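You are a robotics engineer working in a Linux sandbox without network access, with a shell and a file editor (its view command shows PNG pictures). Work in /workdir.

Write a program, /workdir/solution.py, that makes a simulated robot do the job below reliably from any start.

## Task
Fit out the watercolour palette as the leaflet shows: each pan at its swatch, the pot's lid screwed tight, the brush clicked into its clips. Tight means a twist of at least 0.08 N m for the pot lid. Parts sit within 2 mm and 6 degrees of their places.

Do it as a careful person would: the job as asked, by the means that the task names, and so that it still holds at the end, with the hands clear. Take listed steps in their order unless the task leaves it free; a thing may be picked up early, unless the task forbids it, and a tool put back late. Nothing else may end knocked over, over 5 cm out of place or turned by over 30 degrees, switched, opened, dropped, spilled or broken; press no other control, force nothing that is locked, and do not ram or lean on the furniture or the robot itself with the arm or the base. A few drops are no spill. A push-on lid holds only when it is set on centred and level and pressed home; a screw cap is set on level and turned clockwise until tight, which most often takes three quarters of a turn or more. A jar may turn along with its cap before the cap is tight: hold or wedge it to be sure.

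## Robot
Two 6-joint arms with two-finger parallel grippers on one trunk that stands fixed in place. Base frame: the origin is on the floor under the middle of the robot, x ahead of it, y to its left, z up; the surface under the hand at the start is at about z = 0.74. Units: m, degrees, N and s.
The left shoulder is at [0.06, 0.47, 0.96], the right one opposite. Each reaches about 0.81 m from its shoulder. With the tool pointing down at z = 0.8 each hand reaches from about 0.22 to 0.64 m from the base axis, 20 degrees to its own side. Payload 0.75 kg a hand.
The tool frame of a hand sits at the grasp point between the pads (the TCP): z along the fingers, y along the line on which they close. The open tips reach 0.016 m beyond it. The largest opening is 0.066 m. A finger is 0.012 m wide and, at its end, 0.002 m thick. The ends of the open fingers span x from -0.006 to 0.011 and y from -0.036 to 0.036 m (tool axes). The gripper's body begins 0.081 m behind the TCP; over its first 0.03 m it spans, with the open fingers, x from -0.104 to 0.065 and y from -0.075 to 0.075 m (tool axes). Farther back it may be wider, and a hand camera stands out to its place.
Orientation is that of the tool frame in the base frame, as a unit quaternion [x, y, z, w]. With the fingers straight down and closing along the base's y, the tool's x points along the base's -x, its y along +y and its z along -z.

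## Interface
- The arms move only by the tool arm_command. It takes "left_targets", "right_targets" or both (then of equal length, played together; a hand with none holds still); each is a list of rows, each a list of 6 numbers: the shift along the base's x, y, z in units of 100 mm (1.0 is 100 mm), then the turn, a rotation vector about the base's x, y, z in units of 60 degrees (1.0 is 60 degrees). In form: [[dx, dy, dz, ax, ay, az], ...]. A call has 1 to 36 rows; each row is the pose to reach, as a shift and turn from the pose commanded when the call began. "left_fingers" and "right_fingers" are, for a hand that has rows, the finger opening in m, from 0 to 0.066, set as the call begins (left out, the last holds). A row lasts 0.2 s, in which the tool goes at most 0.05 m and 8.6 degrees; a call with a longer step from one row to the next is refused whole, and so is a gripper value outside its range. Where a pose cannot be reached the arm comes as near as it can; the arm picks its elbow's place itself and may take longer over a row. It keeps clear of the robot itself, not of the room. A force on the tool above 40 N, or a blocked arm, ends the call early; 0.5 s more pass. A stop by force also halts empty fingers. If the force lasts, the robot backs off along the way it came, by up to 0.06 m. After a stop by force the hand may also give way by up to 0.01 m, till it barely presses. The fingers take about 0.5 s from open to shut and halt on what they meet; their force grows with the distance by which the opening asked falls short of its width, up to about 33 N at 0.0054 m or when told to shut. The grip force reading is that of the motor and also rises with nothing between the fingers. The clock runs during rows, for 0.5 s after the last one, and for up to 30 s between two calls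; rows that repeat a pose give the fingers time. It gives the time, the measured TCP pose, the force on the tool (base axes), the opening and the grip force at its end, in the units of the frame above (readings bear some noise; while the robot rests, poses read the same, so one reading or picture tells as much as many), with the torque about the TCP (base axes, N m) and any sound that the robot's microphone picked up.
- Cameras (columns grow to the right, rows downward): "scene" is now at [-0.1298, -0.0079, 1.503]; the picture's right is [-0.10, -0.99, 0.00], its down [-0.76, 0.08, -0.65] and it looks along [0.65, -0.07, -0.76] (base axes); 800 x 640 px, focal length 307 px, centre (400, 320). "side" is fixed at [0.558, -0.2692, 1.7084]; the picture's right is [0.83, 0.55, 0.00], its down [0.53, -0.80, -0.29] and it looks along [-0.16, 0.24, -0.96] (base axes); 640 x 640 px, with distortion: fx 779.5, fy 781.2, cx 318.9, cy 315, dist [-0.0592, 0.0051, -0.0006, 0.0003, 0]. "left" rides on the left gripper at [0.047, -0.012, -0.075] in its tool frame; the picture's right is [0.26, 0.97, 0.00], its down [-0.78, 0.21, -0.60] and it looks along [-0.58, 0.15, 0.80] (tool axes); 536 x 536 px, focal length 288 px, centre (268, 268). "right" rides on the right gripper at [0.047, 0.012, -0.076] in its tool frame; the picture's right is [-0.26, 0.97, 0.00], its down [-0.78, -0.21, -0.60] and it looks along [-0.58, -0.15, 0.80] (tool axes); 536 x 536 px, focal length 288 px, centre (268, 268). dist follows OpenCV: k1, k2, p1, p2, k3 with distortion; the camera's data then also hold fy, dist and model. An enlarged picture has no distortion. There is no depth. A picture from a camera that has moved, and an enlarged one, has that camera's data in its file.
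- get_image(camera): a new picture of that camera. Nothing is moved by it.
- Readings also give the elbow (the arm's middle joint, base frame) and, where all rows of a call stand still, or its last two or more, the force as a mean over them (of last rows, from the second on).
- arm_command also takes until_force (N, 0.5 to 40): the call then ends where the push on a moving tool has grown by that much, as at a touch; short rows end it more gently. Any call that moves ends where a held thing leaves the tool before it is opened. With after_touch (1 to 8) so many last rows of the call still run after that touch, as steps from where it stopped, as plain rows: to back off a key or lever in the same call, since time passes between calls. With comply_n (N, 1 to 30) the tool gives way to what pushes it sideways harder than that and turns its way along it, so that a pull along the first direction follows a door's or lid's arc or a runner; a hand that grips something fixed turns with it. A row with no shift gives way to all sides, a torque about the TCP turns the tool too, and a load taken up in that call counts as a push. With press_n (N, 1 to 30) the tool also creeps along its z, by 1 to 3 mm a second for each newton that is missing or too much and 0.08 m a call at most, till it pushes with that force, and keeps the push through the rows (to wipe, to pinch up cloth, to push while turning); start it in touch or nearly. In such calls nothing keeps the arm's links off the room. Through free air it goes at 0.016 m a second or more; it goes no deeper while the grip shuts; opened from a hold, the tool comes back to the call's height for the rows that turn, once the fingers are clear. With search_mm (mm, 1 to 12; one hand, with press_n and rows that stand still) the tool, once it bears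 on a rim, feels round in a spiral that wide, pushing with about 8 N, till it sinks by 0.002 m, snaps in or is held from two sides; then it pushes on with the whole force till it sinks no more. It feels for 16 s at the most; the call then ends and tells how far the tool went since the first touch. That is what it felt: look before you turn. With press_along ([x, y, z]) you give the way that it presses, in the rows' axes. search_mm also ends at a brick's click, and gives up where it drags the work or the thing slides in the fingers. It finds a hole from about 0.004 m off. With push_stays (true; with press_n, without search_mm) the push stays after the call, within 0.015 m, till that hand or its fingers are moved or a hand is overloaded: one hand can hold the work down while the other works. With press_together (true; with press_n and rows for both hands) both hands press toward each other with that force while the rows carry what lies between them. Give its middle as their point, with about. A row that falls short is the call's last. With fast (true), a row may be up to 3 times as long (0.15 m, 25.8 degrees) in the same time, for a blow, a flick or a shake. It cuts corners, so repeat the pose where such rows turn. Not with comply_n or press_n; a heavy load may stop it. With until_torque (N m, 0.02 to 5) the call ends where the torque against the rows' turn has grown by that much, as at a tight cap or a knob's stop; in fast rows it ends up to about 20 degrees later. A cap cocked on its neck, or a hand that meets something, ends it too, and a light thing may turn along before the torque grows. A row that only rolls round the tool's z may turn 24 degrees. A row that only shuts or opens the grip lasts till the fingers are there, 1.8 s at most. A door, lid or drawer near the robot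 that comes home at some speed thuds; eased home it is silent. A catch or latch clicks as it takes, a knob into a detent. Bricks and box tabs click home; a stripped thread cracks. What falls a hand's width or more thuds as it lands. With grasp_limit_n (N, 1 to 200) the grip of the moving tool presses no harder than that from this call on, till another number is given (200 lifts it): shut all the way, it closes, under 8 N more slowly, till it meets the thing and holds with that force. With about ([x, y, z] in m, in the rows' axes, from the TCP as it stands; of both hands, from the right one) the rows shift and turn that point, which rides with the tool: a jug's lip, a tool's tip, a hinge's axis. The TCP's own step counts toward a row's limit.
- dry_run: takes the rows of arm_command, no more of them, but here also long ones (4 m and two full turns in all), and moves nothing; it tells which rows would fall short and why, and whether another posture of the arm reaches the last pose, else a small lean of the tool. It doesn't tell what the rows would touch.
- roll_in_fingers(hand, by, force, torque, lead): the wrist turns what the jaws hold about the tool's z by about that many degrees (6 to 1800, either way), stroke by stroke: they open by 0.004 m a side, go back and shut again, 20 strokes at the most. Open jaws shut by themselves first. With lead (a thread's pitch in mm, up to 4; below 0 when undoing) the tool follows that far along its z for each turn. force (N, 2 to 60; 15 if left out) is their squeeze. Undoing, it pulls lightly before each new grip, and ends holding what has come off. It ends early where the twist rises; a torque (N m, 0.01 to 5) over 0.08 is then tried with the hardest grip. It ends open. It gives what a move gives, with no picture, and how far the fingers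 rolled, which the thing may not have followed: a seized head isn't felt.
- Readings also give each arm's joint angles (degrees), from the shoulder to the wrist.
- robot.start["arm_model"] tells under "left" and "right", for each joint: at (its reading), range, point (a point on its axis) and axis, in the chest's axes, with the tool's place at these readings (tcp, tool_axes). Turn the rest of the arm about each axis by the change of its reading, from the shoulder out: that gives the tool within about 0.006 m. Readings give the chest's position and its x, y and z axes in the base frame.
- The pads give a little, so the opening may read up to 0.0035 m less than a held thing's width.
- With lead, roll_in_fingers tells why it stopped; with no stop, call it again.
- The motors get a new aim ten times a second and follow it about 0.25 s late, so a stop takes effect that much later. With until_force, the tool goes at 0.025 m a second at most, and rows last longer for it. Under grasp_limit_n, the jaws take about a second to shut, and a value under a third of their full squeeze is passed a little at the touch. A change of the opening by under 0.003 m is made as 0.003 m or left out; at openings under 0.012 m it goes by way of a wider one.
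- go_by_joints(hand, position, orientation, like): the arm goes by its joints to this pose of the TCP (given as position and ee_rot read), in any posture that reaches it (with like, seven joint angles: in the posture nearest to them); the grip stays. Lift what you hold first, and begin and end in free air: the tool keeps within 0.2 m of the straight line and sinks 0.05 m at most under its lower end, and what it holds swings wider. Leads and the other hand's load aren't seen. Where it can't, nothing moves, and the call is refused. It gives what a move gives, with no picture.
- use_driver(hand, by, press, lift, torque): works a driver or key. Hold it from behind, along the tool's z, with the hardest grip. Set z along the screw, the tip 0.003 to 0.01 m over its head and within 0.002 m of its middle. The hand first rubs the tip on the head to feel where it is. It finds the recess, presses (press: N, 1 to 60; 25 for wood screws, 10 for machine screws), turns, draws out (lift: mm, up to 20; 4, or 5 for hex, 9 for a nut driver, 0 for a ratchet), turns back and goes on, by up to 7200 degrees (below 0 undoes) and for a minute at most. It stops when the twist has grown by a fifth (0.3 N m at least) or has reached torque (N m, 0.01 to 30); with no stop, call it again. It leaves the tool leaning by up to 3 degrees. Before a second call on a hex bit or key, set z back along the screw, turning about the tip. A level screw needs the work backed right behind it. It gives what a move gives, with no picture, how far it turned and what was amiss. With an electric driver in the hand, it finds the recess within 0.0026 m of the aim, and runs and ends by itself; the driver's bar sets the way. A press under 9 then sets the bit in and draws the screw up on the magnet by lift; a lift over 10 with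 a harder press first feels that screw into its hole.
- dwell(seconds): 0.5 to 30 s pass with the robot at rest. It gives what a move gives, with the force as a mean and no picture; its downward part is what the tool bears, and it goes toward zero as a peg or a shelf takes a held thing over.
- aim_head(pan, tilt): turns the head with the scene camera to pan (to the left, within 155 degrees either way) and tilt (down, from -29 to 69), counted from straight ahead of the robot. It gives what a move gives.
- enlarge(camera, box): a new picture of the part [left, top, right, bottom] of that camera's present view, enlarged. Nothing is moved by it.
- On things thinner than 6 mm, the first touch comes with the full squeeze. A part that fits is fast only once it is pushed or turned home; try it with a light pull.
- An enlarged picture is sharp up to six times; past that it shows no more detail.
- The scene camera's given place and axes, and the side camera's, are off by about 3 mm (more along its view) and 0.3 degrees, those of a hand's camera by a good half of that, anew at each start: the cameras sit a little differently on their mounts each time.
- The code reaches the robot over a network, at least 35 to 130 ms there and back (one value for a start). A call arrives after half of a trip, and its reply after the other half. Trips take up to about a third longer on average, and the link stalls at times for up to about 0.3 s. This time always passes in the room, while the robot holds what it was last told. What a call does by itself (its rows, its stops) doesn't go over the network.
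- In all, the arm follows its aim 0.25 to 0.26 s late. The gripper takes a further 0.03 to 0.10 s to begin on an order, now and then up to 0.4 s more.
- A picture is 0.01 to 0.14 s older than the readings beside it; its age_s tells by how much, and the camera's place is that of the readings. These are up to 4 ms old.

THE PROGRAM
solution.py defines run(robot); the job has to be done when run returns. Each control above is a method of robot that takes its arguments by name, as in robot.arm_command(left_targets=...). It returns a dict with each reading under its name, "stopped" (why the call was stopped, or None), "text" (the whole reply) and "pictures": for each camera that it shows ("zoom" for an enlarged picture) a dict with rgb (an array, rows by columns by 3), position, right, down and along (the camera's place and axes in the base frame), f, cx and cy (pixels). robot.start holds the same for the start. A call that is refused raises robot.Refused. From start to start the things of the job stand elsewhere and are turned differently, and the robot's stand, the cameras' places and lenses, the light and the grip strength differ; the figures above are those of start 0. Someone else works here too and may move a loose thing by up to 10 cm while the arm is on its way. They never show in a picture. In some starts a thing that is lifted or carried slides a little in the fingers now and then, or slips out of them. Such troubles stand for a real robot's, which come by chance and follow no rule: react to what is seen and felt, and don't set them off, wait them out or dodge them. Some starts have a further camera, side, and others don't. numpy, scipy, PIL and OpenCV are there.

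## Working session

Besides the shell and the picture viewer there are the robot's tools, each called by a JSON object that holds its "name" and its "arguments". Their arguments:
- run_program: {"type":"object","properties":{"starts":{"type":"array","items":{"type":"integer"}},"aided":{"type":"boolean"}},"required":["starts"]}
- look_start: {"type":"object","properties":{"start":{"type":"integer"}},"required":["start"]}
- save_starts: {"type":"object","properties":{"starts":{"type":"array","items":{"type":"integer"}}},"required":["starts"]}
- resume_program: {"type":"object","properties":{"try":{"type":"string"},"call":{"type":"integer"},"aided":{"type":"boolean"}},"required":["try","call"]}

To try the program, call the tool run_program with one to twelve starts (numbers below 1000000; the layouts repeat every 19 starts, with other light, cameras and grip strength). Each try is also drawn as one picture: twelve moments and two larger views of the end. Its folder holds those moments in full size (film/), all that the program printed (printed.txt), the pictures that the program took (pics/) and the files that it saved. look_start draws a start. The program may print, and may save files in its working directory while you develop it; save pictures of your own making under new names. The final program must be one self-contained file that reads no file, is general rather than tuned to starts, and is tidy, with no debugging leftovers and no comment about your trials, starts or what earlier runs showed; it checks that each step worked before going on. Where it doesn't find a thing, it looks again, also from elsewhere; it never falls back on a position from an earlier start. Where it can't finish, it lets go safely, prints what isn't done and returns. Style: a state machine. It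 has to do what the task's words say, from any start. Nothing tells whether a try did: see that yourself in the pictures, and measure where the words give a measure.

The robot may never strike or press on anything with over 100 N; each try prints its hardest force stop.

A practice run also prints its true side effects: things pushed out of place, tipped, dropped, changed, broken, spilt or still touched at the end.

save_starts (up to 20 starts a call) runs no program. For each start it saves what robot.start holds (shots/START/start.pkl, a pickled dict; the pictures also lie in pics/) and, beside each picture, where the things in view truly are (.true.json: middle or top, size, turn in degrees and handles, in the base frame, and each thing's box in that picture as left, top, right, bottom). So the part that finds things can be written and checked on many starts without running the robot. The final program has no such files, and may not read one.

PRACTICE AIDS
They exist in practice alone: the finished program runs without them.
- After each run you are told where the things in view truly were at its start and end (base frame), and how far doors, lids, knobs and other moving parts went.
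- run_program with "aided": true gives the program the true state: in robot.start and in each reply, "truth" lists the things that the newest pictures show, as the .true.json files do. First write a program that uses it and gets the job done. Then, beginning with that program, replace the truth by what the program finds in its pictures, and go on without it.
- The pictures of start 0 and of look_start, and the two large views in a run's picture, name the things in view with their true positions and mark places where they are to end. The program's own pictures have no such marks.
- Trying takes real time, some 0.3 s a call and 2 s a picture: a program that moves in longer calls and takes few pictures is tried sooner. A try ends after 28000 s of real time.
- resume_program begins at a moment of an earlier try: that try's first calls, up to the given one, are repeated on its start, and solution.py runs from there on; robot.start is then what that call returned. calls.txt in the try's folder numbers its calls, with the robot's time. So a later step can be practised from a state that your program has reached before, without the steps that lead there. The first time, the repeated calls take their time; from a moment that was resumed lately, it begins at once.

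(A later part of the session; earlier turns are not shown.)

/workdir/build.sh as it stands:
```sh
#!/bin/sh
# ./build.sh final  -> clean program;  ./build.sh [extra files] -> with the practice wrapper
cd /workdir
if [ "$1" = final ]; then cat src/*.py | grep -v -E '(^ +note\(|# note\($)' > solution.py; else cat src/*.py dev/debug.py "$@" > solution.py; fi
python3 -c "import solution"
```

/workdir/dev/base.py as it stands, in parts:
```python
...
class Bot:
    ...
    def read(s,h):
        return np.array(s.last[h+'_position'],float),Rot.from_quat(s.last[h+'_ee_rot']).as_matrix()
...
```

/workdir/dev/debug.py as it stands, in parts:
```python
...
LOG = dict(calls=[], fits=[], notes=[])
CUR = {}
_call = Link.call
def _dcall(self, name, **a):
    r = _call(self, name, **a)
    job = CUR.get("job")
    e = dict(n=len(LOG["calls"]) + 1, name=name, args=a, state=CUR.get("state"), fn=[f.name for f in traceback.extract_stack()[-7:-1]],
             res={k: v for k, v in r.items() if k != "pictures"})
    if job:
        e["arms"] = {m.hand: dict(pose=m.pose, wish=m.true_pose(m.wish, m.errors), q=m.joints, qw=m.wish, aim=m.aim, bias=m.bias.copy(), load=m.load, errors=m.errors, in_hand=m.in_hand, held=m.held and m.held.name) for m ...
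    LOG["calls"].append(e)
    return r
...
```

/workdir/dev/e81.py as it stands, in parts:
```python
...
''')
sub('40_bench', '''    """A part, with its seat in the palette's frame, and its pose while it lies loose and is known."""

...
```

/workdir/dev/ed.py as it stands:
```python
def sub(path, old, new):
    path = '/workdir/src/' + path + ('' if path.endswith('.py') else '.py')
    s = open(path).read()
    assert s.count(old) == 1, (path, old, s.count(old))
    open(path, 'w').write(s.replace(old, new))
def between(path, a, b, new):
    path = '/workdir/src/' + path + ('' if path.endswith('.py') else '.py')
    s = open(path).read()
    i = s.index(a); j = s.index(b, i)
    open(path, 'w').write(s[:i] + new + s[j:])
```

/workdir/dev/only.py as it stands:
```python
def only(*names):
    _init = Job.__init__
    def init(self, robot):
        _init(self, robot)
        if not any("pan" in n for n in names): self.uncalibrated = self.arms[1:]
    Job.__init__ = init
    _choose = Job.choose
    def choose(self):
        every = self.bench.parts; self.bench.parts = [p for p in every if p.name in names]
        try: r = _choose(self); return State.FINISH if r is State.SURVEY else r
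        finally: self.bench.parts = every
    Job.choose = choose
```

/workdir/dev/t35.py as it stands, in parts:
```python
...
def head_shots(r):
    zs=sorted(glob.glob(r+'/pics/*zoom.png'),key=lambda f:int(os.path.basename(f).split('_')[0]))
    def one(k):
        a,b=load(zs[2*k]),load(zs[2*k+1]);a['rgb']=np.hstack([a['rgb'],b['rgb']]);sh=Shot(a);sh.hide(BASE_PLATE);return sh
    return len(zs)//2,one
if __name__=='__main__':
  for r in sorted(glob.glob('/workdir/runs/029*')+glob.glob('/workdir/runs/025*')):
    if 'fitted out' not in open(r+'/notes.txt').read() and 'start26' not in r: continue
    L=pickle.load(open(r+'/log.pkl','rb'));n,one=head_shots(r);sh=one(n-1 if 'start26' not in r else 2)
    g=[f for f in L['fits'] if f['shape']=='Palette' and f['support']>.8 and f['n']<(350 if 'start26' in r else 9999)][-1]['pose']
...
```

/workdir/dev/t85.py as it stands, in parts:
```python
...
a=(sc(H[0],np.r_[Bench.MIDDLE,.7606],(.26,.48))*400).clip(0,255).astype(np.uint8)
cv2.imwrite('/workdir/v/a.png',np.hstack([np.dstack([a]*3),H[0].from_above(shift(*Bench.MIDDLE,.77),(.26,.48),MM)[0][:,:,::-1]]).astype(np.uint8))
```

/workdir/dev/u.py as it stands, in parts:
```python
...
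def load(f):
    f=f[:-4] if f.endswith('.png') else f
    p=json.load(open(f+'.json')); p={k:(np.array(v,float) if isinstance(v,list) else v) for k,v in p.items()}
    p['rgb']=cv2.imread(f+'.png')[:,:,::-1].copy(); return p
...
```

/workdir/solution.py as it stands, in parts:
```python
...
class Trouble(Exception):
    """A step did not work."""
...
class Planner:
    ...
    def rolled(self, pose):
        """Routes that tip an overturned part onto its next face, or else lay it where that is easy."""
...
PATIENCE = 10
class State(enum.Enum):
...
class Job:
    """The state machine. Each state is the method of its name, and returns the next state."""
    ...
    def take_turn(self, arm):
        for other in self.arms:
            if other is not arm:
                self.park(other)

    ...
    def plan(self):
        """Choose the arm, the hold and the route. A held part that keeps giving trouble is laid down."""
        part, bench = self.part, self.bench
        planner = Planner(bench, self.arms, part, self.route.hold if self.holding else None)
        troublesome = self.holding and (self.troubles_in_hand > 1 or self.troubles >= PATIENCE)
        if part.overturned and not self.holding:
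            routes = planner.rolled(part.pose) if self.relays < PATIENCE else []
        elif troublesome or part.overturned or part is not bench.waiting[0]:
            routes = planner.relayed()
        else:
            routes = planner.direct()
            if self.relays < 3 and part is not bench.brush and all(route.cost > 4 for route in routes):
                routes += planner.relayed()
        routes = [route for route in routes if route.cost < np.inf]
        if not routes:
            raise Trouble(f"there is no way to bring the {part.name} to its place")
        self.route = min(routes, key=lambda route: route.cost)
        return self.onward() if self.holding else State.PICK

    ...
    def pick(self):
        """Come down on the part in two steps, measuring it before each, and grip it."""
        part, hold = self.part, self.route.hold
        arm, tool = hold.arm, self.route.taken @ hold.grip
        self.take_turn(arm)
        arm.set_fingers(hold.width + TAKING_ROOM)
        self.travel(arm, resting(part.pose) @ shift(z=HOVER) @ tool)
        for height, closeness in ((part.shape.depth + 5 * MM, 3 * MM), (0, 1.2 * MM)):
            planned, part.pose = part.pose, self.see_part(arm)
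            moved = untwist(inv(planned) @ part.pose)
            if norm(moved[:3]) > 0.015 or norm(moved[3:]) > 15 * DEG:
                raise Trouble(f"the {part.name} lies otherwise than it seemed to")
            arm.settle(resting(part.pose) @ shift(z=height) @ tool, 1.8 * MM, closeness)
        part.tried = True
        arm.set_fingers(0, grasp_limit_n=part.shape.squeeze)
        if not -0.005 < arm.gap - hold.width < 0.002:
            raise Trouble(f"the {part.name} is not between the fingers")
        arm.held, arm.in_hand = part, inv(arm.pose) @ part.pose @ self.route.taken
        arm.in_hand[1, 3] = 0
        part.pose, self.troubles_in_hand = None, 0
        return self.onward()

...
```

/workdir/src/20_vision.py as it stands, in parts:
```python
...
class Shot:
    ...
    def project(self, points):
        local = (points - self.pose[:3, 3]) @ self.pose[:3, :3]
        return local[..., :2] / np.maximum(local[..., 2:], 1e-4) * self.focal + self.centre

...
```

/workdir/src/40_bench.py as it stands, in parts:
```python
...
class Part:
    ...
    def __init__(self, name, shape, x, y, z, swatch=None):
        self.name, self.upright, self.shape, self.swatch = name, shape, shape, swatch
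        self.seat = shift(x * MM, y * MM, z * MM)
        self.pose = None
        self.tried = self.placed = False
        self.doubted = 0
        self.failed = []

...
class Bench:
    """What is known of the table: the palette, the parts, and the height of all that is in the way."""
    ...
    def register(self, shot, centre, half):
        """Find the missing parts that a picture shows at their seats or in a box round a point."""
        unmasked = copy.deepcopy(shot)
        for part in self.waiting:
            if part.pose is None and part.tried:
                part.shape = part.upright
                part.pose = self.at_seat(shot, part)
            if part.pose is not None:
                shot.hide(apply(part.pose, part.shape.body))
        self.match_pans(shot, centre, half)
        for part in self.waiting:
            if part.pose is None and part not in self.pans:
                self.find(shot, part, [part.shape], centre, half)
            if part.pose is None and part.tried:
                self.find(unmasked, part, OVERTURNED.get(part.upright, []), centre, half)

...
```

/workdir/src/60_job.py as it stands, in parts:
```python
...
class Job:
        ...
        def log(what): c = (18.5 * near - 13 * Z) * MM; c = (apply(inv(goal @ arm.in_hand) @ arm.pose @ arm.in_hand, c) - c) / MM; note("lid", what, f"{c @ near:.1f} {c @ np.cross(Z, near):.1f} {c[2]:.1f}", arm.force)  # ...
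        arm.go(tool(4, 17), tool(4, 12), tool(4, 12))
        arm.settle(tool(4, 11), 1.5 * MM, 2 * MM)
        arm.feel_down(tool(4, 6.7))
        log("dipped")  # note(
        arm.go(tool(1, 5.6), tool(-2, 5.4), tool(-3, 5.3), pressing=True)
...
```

```bash
cd /workdir && rm -rf runs/039_start*/pics && cd dev && cat > e84.py <<'EOF'
from ed import *
sub('40_bench','''        self.tried = self.placed = False
        self.doubted = 0
''','''        self.placed = False
        self.picks = self.doubted = 0
''')
s=open('/workdir/src/40_bench.py').read().replace('part.tried','part.picks');open('/workdir/src/40_bench.py','w').write(s)
sub('60_job','''        part.tried = True
''','''        part.picks += 1
''')
sub('60_job','''        arm, tool = hold.arm, self.route.taken @ hold.grip
        self.take_turn(arm)
''','''        arm, tool = hold.arm, self.route.taken @ hold.grip
        if part.picks >= 2 * PATIENCE:
            raise Trouble(f"the {part.name} has been taken up too often")
        self.take_turn(arm)
''')
sub('60_job','''planner.rolled(part.pose) if self.relays < PATIENCE else []''','''planner.rolled(part.pose)''')
s=open('debug.py').read()
s=s.replace('''def _dcall(self, name, **a):
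''','''def _dcall(self, name, **a):
    if len(LOG["calls"]) >= CUR.get("cap", 1200):
        raise RuntimeError("practice cap on calls")
''');open('debug.py','w').write(s)
open('only.py','w').write('''def only(*names):
    CUR["cap"] = 450
    _init = Job.__init__
    def init(self, robot):
        _init(self, robot)
        if not any("pan" in n for n in names): self.uncalibrated = self.arms[1:]
    Job.__init__ = init
    Bench.waiting = property(lambda self: [p for p in self.parts if not p.placed and (p.name in names or CUR["state"] not in ("choose", "plan"))])
    _choose = Job.choose
    def choose(self):
        r = _choose(self)
        return State.FINISH if r is State.SURVEY else r
    Job.choose = choose
''')
EOF
python3 e84.py && cd .. && grep -n "tried\|picks" src/*.py && ./build.sh dev/only.py dev/x13.py && tail -50 solution.py | head -20; grep -n "cap" solution.py
```

```text
src/40_bench.py:14:        self.picks = self.doubted = 0
src/40_bench.py:135:            if part.pose is None and part.picks:
src/40_bench.py:144:            if part.pose is None and part.picks:
src/60_job.py:356:        if part.picks >= 2 * PATIENCE:
src/60_job.py:367:        part.picks += 1
    setattr(Job, name, g)
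for _s in State:
    if hasattr(Job, _s.name.lower()): _wrap(_s.name.lower())
_run = run
def run(robot):
    try:
        _run(robot)
    except Exception:
        _print(traceback.format_exc()[-900:])
    finally:
        pickle.dump(LOG, open("log.pkl", "wb")); open("notes.txt", "w").write("\n".join(LOG["notes"]) + "\n")
def only(*names):
    CUR["cap"] = 450
    _init = Job.__init__
    def init(self, robot):
        _init(self, robot)
        if not any("pan" in n for n in names): self.uncalibrated = self.arms[1:]
    Job.__init__ = init
    Bench.waiting = property(lambda self: [p for p in self.parts if not p.placed and (p.name in names or CUR["state"] not in ("choose", "plan"))])
    _choose = Job.choose
1850:    if len(LOG["calls"]) >= CUR.get("cap", 1200):
1851:        raise RuntimeError("practice cap on calls")
1895:    CUR["cap"] = 450
```

{"name": "run_program", "arguments": {"starts": [0,2,3,4,5,6]}}

```text
start 0: the program ran to its end; ended at 253 s after 113 calls; force stops 0; side effects: none; picture: runs/040_start0/film.png
truly, at the start (base frame, m): watercolour palette middle [0.425, -0.052, 0.748], turned -90.0 degrees; paint pan middle [0.427, 0.194, 0.747], turned -132.0 degrees; paint pan middle [0.382, 0.134, 0.747], turned -66.0 degrees; paint pan middle [0.515, 0.13, 0.747], turned 42.0 degrees; paint pan middle [0.24, 0.167, 0.747], turned -173.0 degrees; paint pan middle [0.324, 0.186, 0.747], turned 129.0 degrees; paint pan middle [0.503, 0.217, 0.747], turned -152.0 degrees; paint pan middle [0.281, 0.253, 0.747], turned -100.0 degrees; paint pan middle [0.452, 0.117, 0.747], turned 52.0 degrees; mixing dish middle [0.52, -0.226, 0.748], turned 1.0 degrees; water pot middle [0.397, -0.234, 0.759], turned -22.0 degrees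; pot lid middle [0.31, -0.332, 0.746], turned 164.0 degrees; travel brush middle [0.239, -0.191, 0.752], turned -101.0 degrees; brush rest middle [0.24, -0.187, 0.746], turned -101.0 degrees; mould rib middle [0.282, 0.355, 0.747], turned -90.0 degrees; mould rib middle [0.282, 0.4, 0.747], turned -90.0 degrees
truly, at the end (base frame, m): watercolour palette middle [0.425, -0.053, 0.748], turned -90.0 degrees; paint pan middle [0.427, 0.194, 0.747], turned -132.0 degrees; paint pan middle [0.382, 0.134, 0.747], turned -66.0 degrees; paint pan middle [0.515, 0.13, 0.747], turned 42.0 degrees; paint pan middle [0.24, 0.167, 0.747], turned -173.0 degrees; paint pan middle [0.324, 0.186, 0.747], turned 129.0 degrees; paint pan middle [0.503, 0.217, 0.747], turned -152.0 degrees; paint pan middle [0.281, 0.253, 0.747], turned -100.0 degrees; paint pan middle [0.452, 0.117, 0.747], turned 52.0 degrees; mixing dish middle [0.52, -0.226, 0.748], turned 1.0 degrees; water pot middle [0.367, -0.128, 0.768], turned 95.0 degrees; pot lid middle [0.31, -0.332, 0.746], turned 164.0 degrees; travel brush middle [0.239, -0.191, 0.752], turned -101.0 degrees; mould rib middle [0.282, 0.4, 0.747], turned -90.0 degrees; mould rib middle [0.282, 0.445, 0.747], turned -90.0 degrees; mould rib middle [0.282, 0.355, 0.747], turned -90.0 degrees
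[26] insert: dropped pot
[67] insert: dropped pot
[113] Not done: pan 1, pan 2, pan 3, pan 4, pan 5, pan 6, pan 7, pan 8, mixing dish, lid, brush

start 2: the program ran to its end; ended at 1455 s after 450 calls; force stops 0; side effects: none; picture: runs/040_start2/film.png
truly, at the start (base frame, m): watercolour palette middle [0.481, -0.067, 0.748], turned -91.0 degrees; paint pan middle [0.415, 0.199, 0.747], turned 132.0 degrees; paint pan middle [0.241, 0.087, 0.747], turned 2.0 degrees; paint pan middle [0.578, 0.167, 0.747], turned -164.0 degrees; paint pan middle [0.296, 0.136, 0.747], turned -78.0 degrees; paint pan middle [0.35, 0.28, 0.747], turned 170.0 degrees; paint pan middle [0.482, 0.237, 0.747], turned -26.0 degrees; paint pan middle [0.301, 0.23, 0.747], turned 86.0 degrees; paint pan middle [0.473, 0.144, 0.747], turned 116.0 degrees; mixing dish middle [0.549, -0.346, 0.748], turned 15.0 degrees; water pot middle [0.437, -0.245, 0.759], turned -172.0 degrees; pot lid middle [0.343, -0.316, 0.746], turned 96.0 degrees; travel brush middle [0.268, -0.143, 0.752], turned -77.0 degrees; brush rest middle [0.268, -0.139, 0.746], turned -77.0 degrees; mould rib middle [0.282, 0.355, 0.747], turned -90.0 degrees; mould rib middle [0.282, 0.4, 0.747], turned -90.0 degrees
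truly, at the end (base frame, m): 
[27] insert: dropped pot
[69] pick: the pot is not where it was
[136] pick: the pot is not where it was
[156] insert: dropped pot
[273] search: the pot is nowhere to be seen
[390] search: the pot is nowhere to be seen
py", line 1604, in search
    self.take_turn(arm)
    ~~~~~~~~~~~~~~^^^^^
  File "solution.py", line 1379, in take_turn
    self.park(other)
    ~~~~~~~~~^^^^^^^
  File "solution.py", line 1372, in park
    self.travel(arm, rest)
    ~~~~~~~~~~~^^^^^^^^^^^
  File "solution.py", line 1914, in travel
    return _travel(self, arm, goal)
  File "solution.py", line 1367, in travel
    arm.go(first, first, last, last, goal)
    ~~~~~~^^^^^^^^^^^^^^^^^^^^^^^^^^^^^^^^
  File "solution.py", line 923, in go
    self.follow(poses[1:], pressing, push)
    ~~~~~~~~~~~^^^^^^^^^^^^^^^^^^^^^^^^^^^
  File "solution.py", line 883, in follow
    self.command(rows)
    ~~~~~~~~~~~~^^^^^^
  File "solution.py", line 905, in command
    reply = self.link.call("arm_command", **options)
  File "solution.py", line 1851, in _dcall
    raise RuntimeError("practice cap on calls")
RuntimeError: practice cap on calls

start 3: the program ran to its end; ended at 659 s after 236 calls; force stops 0; side effects: none; picture: runs/040_start3/film.png
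truly, at the start (base frame, m): watercolour palette middle [0.447, -0.09, 0.748], turned -90.0 degrees; paint pan middle [0.456, 0.126, 0.747], turned 3.0 degrees; paint pan middle [0.384, 0.109, 0.747], turned 33.0 degrees; paint pan middle [0.539, 0.137, 0.747], turned -89.0 degrees; paint pan middle [0.259, 0.038, 0.747], turned 96.0 degrees; paint pan middle [0.301, 0.199, 0.747], turned 98.0 degrees; paint pan middle [0.531, 0.063, 0.747], turned 93.0 degrees; paint pan middle [0.233, 0.148, 0.747], turned -156.0 degrees; paint pan middle [0.469, 0.069, 0.747], turned -13.0 degrees; mixing dish middle [0.51, -0.376, 0.748], turned -36.0 degrees; water pot middle [0.413, -0.305, 0.759], turned -158.0 degrees; pot lid middle [0.331, -0.279, 0.746], turned -45.0 degrees; travel brush middle [0.244, -0.284, 0.752], turned -92.0 degrees; brush rest middle [0.245, -0.28, 0.746], turned -92.0 degrees; mould rib middle [0.282, 0.305, 0.747], turned -90.0 degrees; mould rib middle [0.282, 0.35, 0.747], turned -90.0 degrees
truly, at the end (base frame, m): watercolour palette middle [0.446, -0.091, 0.748], turned -90.0 degrees; paint pan middle [0.456, 0.126, 0.747], turned 3.0 degrees; paint pan middle [0.384, 0.109, 0.747], turned 33.0 degrees; paint pan middle [0.539, 0.137, 0.747], turned -89.0 degrees; paint pan middle [0.259, 0.038, 0.747], turned 96.0 degrees; paint pan middle [0.301, 0.199, 0.747], turned 98.0 degrees; paint pan middle [0.531, 0.063, 0.747], turned 93.0 degrees; paint pan middle [0.233, 0.148, 0.747], turned -156.0 degrees; paint pan middle [0.469, 0.069, 0.747], turned -13.0 degrees; mixing dish middle [0.51, -0.376, 0.748], turned -36.0 degrees; water pot middle [0.388, -0.166, 0.768], turned 176.0 degrees; pot lid middle [0.331, -0.279, 0.746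], turned -45.0 degrees; travel brush middle [0.244, -0.284, 0.752], turned -92.0 degrees; mould rib middle [0.282, 0.44, 0.747], turned -90.0 degrees; mould rib middle [0.282, 0.395, 0.747], turned -90.0 degrees; mould rib middle [0.282, 0.35, 0.747], turned -90.0 degrees
[27] insert: dropped pot
[71] pick: the pot is not where it was
[152] insert: dropped pot
[236] Not done: pan 1, pan 2, pan 3, pan 4, pan 5, pan 6, pan 7, pan 8, mixing dish, lid, brush

start 4: the program ran to its end; ended at 1182 s after 388 calls; force stops 0; side effects: none; picture: runs/040_start4/film.png
truly, at the start (base frame, m): watercolour palette middle [0.477, -0.146, 0.748], turned -86.0 degrees; paint pan middle [0.433, 0.087, 0.747], turned -175.0 degrees; paint pan middle [0.347, 0.056, 0.747], turned -45.0 degrees; paint pan middle [0.493, 0.089, 0.747], turned 85.0 degrees; paint pan middle [0.282, -0.027, 0.747], turned -176.0 degrees; paint pan middle [0.306, 0.129, 0.747], turned 126.0 degrees; paint pan middle [0.561, 0.037, 0.747], turned 25.0 degrees; paint pan middle [0.224, 0.128, 0.747], turned -3.0 degrees; paint pan middle [0.418, 0.016, 0.747], turned -85.0 degrees; mixing dish middle [0.486, -0.342, 0.748], turned -134.0 degrees; water pot middle [0.357, -0.329, 0.759], turned -43.0 degrees; pot lid middle [0.285, -0.304, 0.746], turned 100.0 degrees; travel brush middle [0.223, -0.364, 0.752], turned -101.0 degrees; brush rest middle [0.224, -0.36, 0.746], turned -101.0 degrees; mould rib middle [0.282, 0.255, 0.747], turned -90.0 degrees; mould rib middle [0.282, 0.3, 0.747], turned -90.0 degrees
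truly, at the end (base frame, m): watercolour palette middle [0.477, -0.146, 0.748], turned -86.0 degrees; paint pan middle [0.433, 0.087, 0.747], turned -175.0 degrees; paint pan middle [0.347, 0.056, 0.747], turned -45.0 degrees; paint pan middle [0.493, 0.089, 0.747], turned 85.0 degrees; paint pan middle [0.282, -0.027, 0.747], turned -176.0 degrees; paint pan middle [0.306, 0.129, 0.747], turned 126.0 degrees; paint pan middle [0.561, 0.037, 0.747], turned 25.0 degrees; paint pan middle [0.224, 0.128, 0.747], turned -3.0 degrees; paint pan middle [0.418, 0.016, 0.747], turned -85.0 degrees; mixing dish middle [0.44, -0.418, 0.748], turned -135.0 degrees; water pot middle [0.425, -0.226, 0.768], turned -68.0 degrees; pot lid middle [0.284, -0.304, 0.746], turned 100.0 degrees; travel brush middle [0.222, -0.364, 0.752], turned -103.0 degrees; mould rib middle [0.282, 0.39, 0.747], turned -90.0 degrees; mould rib middle [0.282, 0.345, 0.747], turned -90.0 degrees; brush rest middle [0.223, -0.36, 0.746], turned -103.0 degrees
[25] insert: dropped pot
[136] search: the pot is nowhere to be seen
[151] pick: the pot is not where it was
[199] insert: dropped pot
[245] pick: the pot is not where it was
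[388] Not done: pan 1, pan 2, pan 3, pan 4, pan 5, pan 6, pan 7, pan 8, mixing dish, lid, brush

start 5: the program ran to its end; ended at 1573 s after 450 calls; force stops 0; side effects: none; picture: runs/040_start5/film.png
truly, at the start (base frame, m): watercolour palette middle [0.44, -0.095, 0.748], turned -100.0 degrees; paint pan middle [0.431, 0.214, 0.747], turned -78.0 degrees; paint pan middle [0.485, 0.126, 0.747], turned 88.0 degrees; paint pan middle [0.595, 0.203, 0.747], turned 88.0 degrees; paint pan middle [0.264, 0.019, 0.747], turned -144.0 degrees; paint pan middle [0.278, 0.08, 0.747], turned -116.0 degrees; paint pan middle [0.585, 0.101, 0.747], turned -146.0 degrees; paint pan middle [0.332, 0.146, 0.747], turned -113.0 degrees; paint pan middle [0.468, 0.076, 0.747], turned -81.0 degrees; mixing dish middle [0.563, -0.328, 0.748], turned -119.0 degrees; water pot middle [0.384, -0.296, 0.759], turned -77.0 degrees; pot lid middle [0.281, -0.359, 0.746], turned 13.0 degrees; travel brush middle [0.252, -0.177, 0.752], turned -115.0 degrees; brush rest middle [0.254, -0.174, 0.746], turned -115.0 degrees; mould rib middle [0.282, 0.355, 0.747], turned -90.0 degrees; mould rib middle [0.282, 0.4, 0.747], turned -90.0 degrees
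truly, at the end (base frame, m): watercolour palette middle [0.44, -0.095, 0.748], turned -100.0 degrees; paint pan middle [0.431, 0.214, 0.747], turned -78.0 degrees; paint pan middle [0.485, 0.126, 0.747], turned 88.0 degrees; paint pan middle [0.595, 0.203, 0.747], turned 88.0 degrees; paint pan middle [0.264, 0.019, 0.747], turned -144.0 degrees; paint pan middle [0.278, 0.08, 0.747], turned -116.0 degrees; paint pan middle [0.585, 0.101, 0.747], turned -146.0 degrees; paint pan middle [0.332, 0.146, 0.747], turned -113.0 degrees; paint pan middle [0.468, 0.076, 0.747], turned -81.0 degrees; mixing dish middle [0.563, -0.328, 0.748], turned -119.0 degrees; water pot middle [0.37, -0.227, 0.759], turned -25.0 degrees; pot lid middle [0.281, -0.359, 0.746], turned 13.0 degrees; travel brush middle [0.252, -0.177, 0.752], turned -115.0 degrees; mould rib middle [0.282, 0.4, 0.747], turned -90.0 degrees; mould rib middle [0.282, 0.445, 0.747], turned -90.0 degrees; mould rib middle [0.282, 0.355, 0.747], turned -90.0 degrees
[23] insert: the right hand was stopped: stopped in row 11 (right hand): the held thing left the tool; the commanded pose is now the measured one
[150] insert: dropped pot
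[264] search: the pot is nowhere to be seen
[378] search: the pot is nowhere to be seen
Traceback (most recent call last):
  File "solution.py", line 1889, in run
    _run(robot)
    ~~~~^^^^^^^
  File "solution.py", line 1840, in run
    Job(robot).run()
    ~~~~~~~~~~~~~~^^
  File "solution.py", line 1335, in run
    state = getattr(self, state.name.lower())()
  File "solution.py", line 1876, in g
    r = f(self)
  File "solution.py", line 1606, in search
    arm.set_fingers(WIDE_OPEN)
    ~~~~~~~~~~~~~~~^^^^^^^^^^^
  File "solution.py", line 958, in set_fingers
    self.command([np.zeros(6)], opening, **options)
    ~~~~~~~~~~~~^^^^^^^^^^^^^^^^^^^^^^^^^^^^^^^^^^^
  File "solution.py", line 905, in command
    reply = self.link.call("arm_command", **options)
  File "solution.py", line 1851, in _dcall
    raise RuntimeError("practice cap on calls")
RuntimeError: practice cap on calls

start 6: the program ran to its end; ended at 480 s after 190 calls; force stops 0; side effects: none; picture: runs/040_start6/film.png
truly, at the start (base frame, m): watercolour palette middle [0.424, -0.055, 0.748], turned -91.0 degrees; paint pan middle [0.57, 0.1, 0.747], turned 91.0 degrees; paint pan middle [0.252, 0.009, 0.747], turned 26.0 degrees; paint pan middle [0.564, 0.198, 0.747], turned 104.0 degrees; paint pan middle [0.228, 0.118, 0.747], turned 97.0 degrees; paint pan middle [0.447, 0.206, 0.747], turned 159.0 degrees; paint pan middle [0.499, 0.129, 0.747], turned -14.0 degrees; paint pan middle [0.22, 0.188, 0.747], turned -107.0 degrees; paint pan middle [0.354, 0.115, 0.747], turned -130.0 degrees; mixing dish middle [0.507, -0.243, 0.748], turned -178.0 degrees; water pot middle [0.24, -0.117, 0.759], turned 161.0 degrees; pot lid middle [0.364, -0.289, 0.746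], turned 94.0 degrees; travel brush middle [0.241, -0.277, 0.752], turned -105.0 degrees; brush rest middle [0.243, -0.274, 0.746], turned -105.0 degrees; mould rib middle [0.282, 0.355, 0.747], turned -90.0 degrees; mould rib middle [0.282, 0.4, 0.747], turned -90.0 degrees
truly, at the end (base frame, m): watercolour palette middle [0.423, -0.056, 0.748], turned -91.0 degrees; paint pan middle [0.57, 0.1, 0.747], turned 91.0 degrees; paint pan middle [0.252, 0.009, 0.747], turned 26.0 degrees; paint pan middle [0.564, 0.198, 0.747], turned 104.0 degrees; paint pan middle [0.228, 0.118, 0.747], turned 97.0 degrees; paint pan middle [0.447, 0.206, 0.747], turned 159.0 degrees; paint pan middle [0.499, 0.129, 0.747], turned -14.0 degrees; paint pan middle [0.22, 0.188, 0.747], turned -107.0 degrees; paint pan middle [0.354, 0.115, 0.747], turned -130.0 degrees; mixing dish middle [0.507, -0.243, 0.748], turned -178.0 degrees; water pot middle [0.364, -0.13, 0.768], turned 44.0 degrees; pot lid middle [0.363, -0.294, 0.746], turned 95.0 degrees; travel brush middle [0.241, -0.277, 0.752], turned -105.0 degrees; mould rib middle [0.282, 0.445, 0.747], turned -90.0 degrees; mould rib middle [0.282, 0.4, 0.747], turned -90.0 degrees; mould rib middle [0.282, 0.49, 0.747], turned -90.0 degrees
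[27] insert: dropped pot
[71] insert: dropped pot
[112] pick: the pot is not where it was
[190] Not done: pan 1, pan 2, pan 3, pan 4, pan 5, pan 6, pan 7, pan 8, mixing dish, lid, brush
```

```bash
cd /workdir; for s in 0 2 3 4 5 6; do echo == $s; grep -v -E "calibrate|inspect|swatch|in hand|inserted" runs/040_start$s/notes.txt | cut -c1-130; done
```

```text
== 0
[6] survey missing []
[15] plan pot  right lean 0 xFalse cost 0.0 [ 401.67 -234.04  779.39] 
[18] part pot ['0.99'] [ 399.46 -232.33  778.83] tilt 0 
[20] part pot ['0.85'] [ 399.47 -232.23  778.94] tilt 0 
[23] DROP pot [160.56 -35.75  32.28]
[26] insert: dropped pot
[31] survey missing []
[31] plan pot TOPPLED right lean 20 xFalse cost 0.4 [ 404.66 -222.71  754.8 ] relay
[34] part pot ['0.73'] [ 398.89 -218.19  758.29] tilt 3 
[36] part pot ['0.79'] [ 399.13 -217.83  759.39] tilt 3 
[56] survey missing []
[56] plan pot  right lean 10 xFalse cost 0.1 [ 421.35 -307.8   779.31] 
[59] part pot ['0.90'] [ 418.92 -306.24  778.51] tilt 0 
[61] part pot ['0.94'] [ 419.   -306.15  778.44] tilt 0 
[64] DROP pot [ 82.6  -70.43  45.05]
[67] insert: dropped pot
[72] survey missing []
[72] plan pot TOPPLED right lean 20 xFalse cost 0.4 [ 369.8  -123.68  765.59] relay
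[76] part pot ['0.84'] [ 366.05 -120.61  770.57] tilt 4 
[78] part pot ['0.86'] [ 365.96 -120.33  770.94] tilt 4 
[97] survey missing []
[97] plan pot  right lean -10 xFalse cost 0.2 [ 430.82 -324.32  779.34] 
[100] part pot ['0.96'] [ 428.08 -322.81  777.92] tilt 0 
[102] part pot ['0.96'] [ 428.18 -322.55  777.92] tilt 0 
[112] check pot 0.99 [ 0.24 -0.18  0.73] 0.1
[113] Not done: pan 1, pan 2, pan 3, pan 4, pan 5, pan 6, pan 7, pan 8, mixing dish, lid, brush
== 2
[6] survey missing []
[15] plan pot  right lean 0 xFalse cost 0.0 [ 433.79 -250.01  778.47] 
[18] part pot ['0.85'] [ 433.36 -250.67  779.59] tilt 0 
[19] part pot ['0.86'] [ 433.36 -250.66  779.57] tilt 0 
[24] DROP pot [182.88 -57.22  30.15]
[27] insert: dropped pot
[32] survey missing ['pot']
[66] plan pot TOPPLED right lean 20 xFalse cost 0.4 [ 401.22 -261.5   758.38] relay
[69] pick: the pot is not where it was
[76] survey missing ['pot']
[109] plan pot TOPPLED right lean -20 xFalse cost 1.0 [ 400.14 -259.87  759.7 ] relay
[112] part pot ['0.93'] [ 400.99 -261.18  759.92] tilt 2 
[114] part pot ['0.93'] [ 400.99 -261.36  760.18] tilt 2 
[133] survey missing []
[133] plan pot  right lean 10 xFalse cost 0.1 [ 342.13 -227.17  778.5 ] 
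[136] pick: the pot is not where it was
[143] survey missing []
[143] plan pot  right lean -10 xFalse cost 0.2 [ 286.59 -263.97  778.56] 
[146] part pot ['0.98'] [ 286.33 -264.84  779.43] tilt 0 
[148] part pot ['0.95'] [ 286.67 -264.77  779.44] tilt 0 
[153] DROP pot [ 153.51 -154.09   39.85]
[156] insert: dropped pot
[161] survey missing ['pot']
[273] search: the pot is nowhere to be seen
[278] survey missing ['pot']
[390] search: the pot is nowhere to be seen
[395] survey missing ['pot']
== 3
[6] survey missing ['pan 7']
[15] plan pot  right lean 0 xFalse cost 0.0 [ 410.1  -304.79  778.71] 
[18] part pot ['0.91'] [ 412.81 -304.62  779.82] tilt 0 
[20] part pot ['0.84'] [ 412.77 -304.58  780.05] tilt 1 
[24] DROP pot [114.2  -35.39  48.24]
[27] insert: dropped pot
[33] survey missing ['pan 7', 'pot']
[68] plan pot TOPPLED right lean 20 xFalse cost 0.4 [ 405.35 -203.01  772.79] relay
[71] pick: the pot is not where it was
[76] survey missing ['pot']
[112] plan pot TOPPLED right lean -20 xFalse cost 1.0 [ 405.41 -203.46  772.73] relay
[115] part pot ['0.92'] [ 404.53 -201.6   773.52] tilt 1 
[117] part pot ['0.93'] [ 404.8  -201.57  774.13] tilt 1 
[140] survey missing []
[140] plan pot  right lean 10 xFalse cost 0.1 [ 382.85 -293.39  778.8 ] 
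[143] part pot ['0.93'] [ 385.95 -293.56  780.15] tilt 0 
[146] part pot ['0.91'] [ 385.94 -293.6   779.93] tilt 0 
[149] DROP pot [ 94.82 -44.81  45.05]
[152] insert: dropped pot
[157] survey missing ['pot']
[195] plan pot TOPPLED right lean -20 xFalse cost 1.0 [ 406.5  -193.47  771.96] relay
[198] part pot ['0.96'] [ 405.84 -191.61  773.73] tilt 2 
[200] part pot ['1.00'] [ 405.84 -191.65  773.86] tilt 2 
[218] survey missing []
[218] plan pot  right lean -10 xFalse cost 0.2 [ 300.55 -165.95  778.84] 
[221] part pot ['0.99'] [ 300.36 -166.74  779.7 ] tilt 0 
[223] part pot ['0.96'] [ 300.42 -166.83  780.17] tilt 0 
[235] check pot 0.99 [ 0.12 -0.15  0.71] 0.1
[236] Not done: pan 1, pan 2, pan 3, pan 4, pan 5, pan 6, pan 7, pan 8, mixing dish, lid, brush
== 4
[6] survey missing ['pan 7']
[13] plan pot  right lean 0 xFalse cost 0.0 [ 359.28 -329.8   778.97] 
[16] part pot ['0.87'] [ 357.03 -329.57  780.57] tilt 0 
[18] part pot ['0.76'] [ 356.99 -329.21  780.32] tilt 0 
[22] DROP pot [ 92.83 -89.61  47.14]
[25] insert: dropped pot
[30] survey missing ['pan 7', 'pot']
[136] search: the pot is nowhere to be seen
[141] survey missing ['pot']
[145] plan pot TOPPLED right lean 30 xFalse cost 1.0 [ 234.85 -432.93  758.75] relay
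[149] part pot ['0.72'] [ 234.03 -432.51  760.61] tilt 0 
[151] pick: the pot is not where it was
[158] survey missing ['pot']
[162] plan pot TOPPLED right lean -20 xFalse cost 1.1 [ 234.67 -433.29  759.1 ] relay
[165] part pot ['0.83'] [ 234.4  -433.04  760.38] tilt 1 
[167] part pot ['0.92'] [ 234.52 -433.43  760.87] tilt 1 
[187] survey missing []
[187] plan pot  right lean 10 xFalse cost 0.1 [ 410.29 -312.13  779.12] 
[190] part pot ['0.88'] [ 408.5  -311.54  780.63] tilt 0 
[192] part pot ['0.88'] [ 408.45 -311.67  780.84] tilt 0 
[196] DROP pot [125.17 -17.54  33.3 ]
[199] insert: dropped pot
[204] survey missing ['pot']
[239] plan pot TOPPLED right lean 20 xFalse cost 0.4 [ 457.81 -284.32  767.14] relay
[242] part pot ['0.75'] [ 458.38 -285.59  766.71] tilt 20 
[245] pick: the pot is not where it was
[252] survey missing ['pot']
[340] plan pot TOPPLED right lean -20 xFalse cost 1.0 [ 459.74 -286.26  769.18] relay
[344] part pot ['0.94'] [ 457.84 -284.3   765.89] tilt 22 
[348] part pot ['0.94'] [ 457.91 -284.5   766.17] tilt 22 
[365] survey missing []
[365] plan pot  right lean -10 xFalse cost 0.2 [ 404.58 -306.23  779.01] 
[368] part pot ['1.00'] [ 402.72 -307.    780.68] tilt 0 
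[372] part pot ['1.00'] [ 402.8  -307.03  780.72] tilt 0 
[387] check pot 0.98 [1.03 0.36 0.74] 0.1
[388] Not done: pan 1, pan 2, pan 3, pan 4, pan 5, pan 6, pan 7, pan 8, mixing dish, lid, brush
== 5
[6] survey missing []
[15] plan pot  right lean 0 xFalse cost 0.0 [ 373.92 -292.89  778.19] 
[18] part pot ['0.76'] [ 376.73 -294.17  780.03] tilt 1 
[20] part pot ['0.75'] [ 376.73 -294.23  779.92] tilt 1 
[23] insert: the right hand was stopped: stopped in row 11 (right hand): the held thing left the tool; the commanded pose is now t
[30] survey missing ['pot']
[116] plan pot TOPPLED right lean -20 xFalse cost 356.8 [ 602.54 -249.65  760.63] relay
[119] part pot ['0.94'] [ 601.33 -248.12  762.43] tilt 0 
[122] part pot ['0.89'] [ 601.7  -248.45  762.13] tilt 0 
[139] survey missing []
[139] plan pot  right lean 10 xFalse cost 0.1 [ 420.41 -301.89  778.19] 
[142] part pot ['0.89'] [ 423.79 -302.38  780.66] tilt 1 
[144] part pot ['0.87'] [ 423.99 -302.23  780.92] tilt 1 
[147] DROP pot [122.3  -39.92  35.78]
[150] insert: dropped pot
[155] survey missing ['pot']
[264] search: the pot is nowhere to be seen
[269] survey missing ['pot']
[378] search: the pot is nowhere to be seen
[383] survey missing ['pot']
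== 6
[6] survey missing ['pan 4', 'pan 7']
[15] plan pot  right lean 0 xFalse cost 0.0 [ 233.37 -116.93  778.87] 
[18] part pot ['0.92'] [ 233.96 -116.79  779.85] tilt 0 
[20] part pot ['0.89'] [ 233.95 -116.86  779.65] tilt 0 
[24] DROP pot [ 53.63 -80.17  43.44]
[27] insert: dropped pot
[32] survey missing ['pan 4', 'pan 7']
[32] plan pot TOPPLED right lean 20 xFalse cost 0.4 [ 357.23 -115.44  766.56] relay
[35] part pot ['0.91'] [ 354.28 -113.92  770.89] tilt 13 
[37] part pot ['0.88'] [ 354.28 -114.31  771.65] tilt 12 
[58] survey missing ['pan 4', 'pan 7']
[58] plan pot  right lean 10 xFalse cost 0.1 [ 424.84 -314.1   778.68] 
[61] part pot ['0.91'] [ 425.74 -313.91  779.56] tilt 0 
[63] part pot ['0.89'] [ 425.82 -313.87  779.76] tilt 0 
[68] DROP pot [215.38 -27.78  29.45]
[71] insert: dropped pot
[76] survey missing ['pan 4', 'pan 7', 'pot']
[109] plan pot TOPPLED right lean 20 xFalse cost 0.4 [ 388.55 -258.25  758.68] relay
[112] pick: the pot is not where it was
[119] survey missing ['pot']
[151] plan pot TOPPLED right lean -20 xFalse cost 1.0 [ 389.81 -259.56  760.01] relay
[154] part pot ['0.87'] [ 387.45 -258.17  759.28] tilt 1 
[156] part pot ['0.91'] [ 387.27 -257.87  759.7 ] tilt 1 
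[173] survey missing []
[173] plan pot  right lean -10 xFalse cost 0.2 [ 338.48 -209.62  778.95] 
[176] part pot ['1.00'] [ 339.26 -210.69  779.41] tilt 0 
[178] part pot ['1.00'] [ 339.07 -210.63  779.74] tilt 0 
[189] check pot 0.99 [0.84 0.12 0.71] 0.0
[190] Not done: pan 1, pan 2, pan 3, pan 4, pan 5, pan 6, pan 7, pan 8, mixing dish, lid, brush
```

```bash
cd /workdir/dev && cat > t86.py <<'EOF'
from t35 import *
# (start, call of survey, approx position)
C=[(0,31,.399,-.218,.7606),(0,72,.366,-.12,.771),(2,32,.401,-.261,.7606),(2,161,.33,-.22,.76),(3,33,.405,-.2016,.774),(3,157,.406,-.1916,.774),(4,30,.2345,-.433,.7606),(4,204,.458,-.2845,.766),(5,30,.6015,-.248,.7606),(5,155,.37,-.227,.76),(6,32,.354,-.114,.771),(6,76,.387,-.258,.7606)]
def head_at(r,call):
    L=pickle.load(open(r+'/log.pkl','rb'));k=sum(e['name']=='enlarge' for e in L['calls'][:call])//2-1
    return head_shots(r)[1](k)
if __name__=='__main__':
  ims=[]
  for s,c,*p in C:
    sh=head_at(f'/workdir/runs/040_start{s}',c);u,v=sh.project(np.array(p)).astype(int)
    i=cv2.copyMakeBorder(sh.rgb.astype(np.uint8),70,70,70,70,0)[v:v+140,u:u+140]
    i=cv2.resize(i,None,fx=2.5,fy=2.5,interpolation=cv2.INTER_CUBIC)[:,:,::-1].copy();cv2.putText(i,f'{s} {c}',(5,20),0,.7,(0,255,0),2);ims.append(i)
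  cv2.imwrite('/workdir/v/a.png',np.vstack([np.hstack(ims[k:k+4]) for k in(0,4,8)]))
EOF
python3 t86.py
```

```text
(no output)
```

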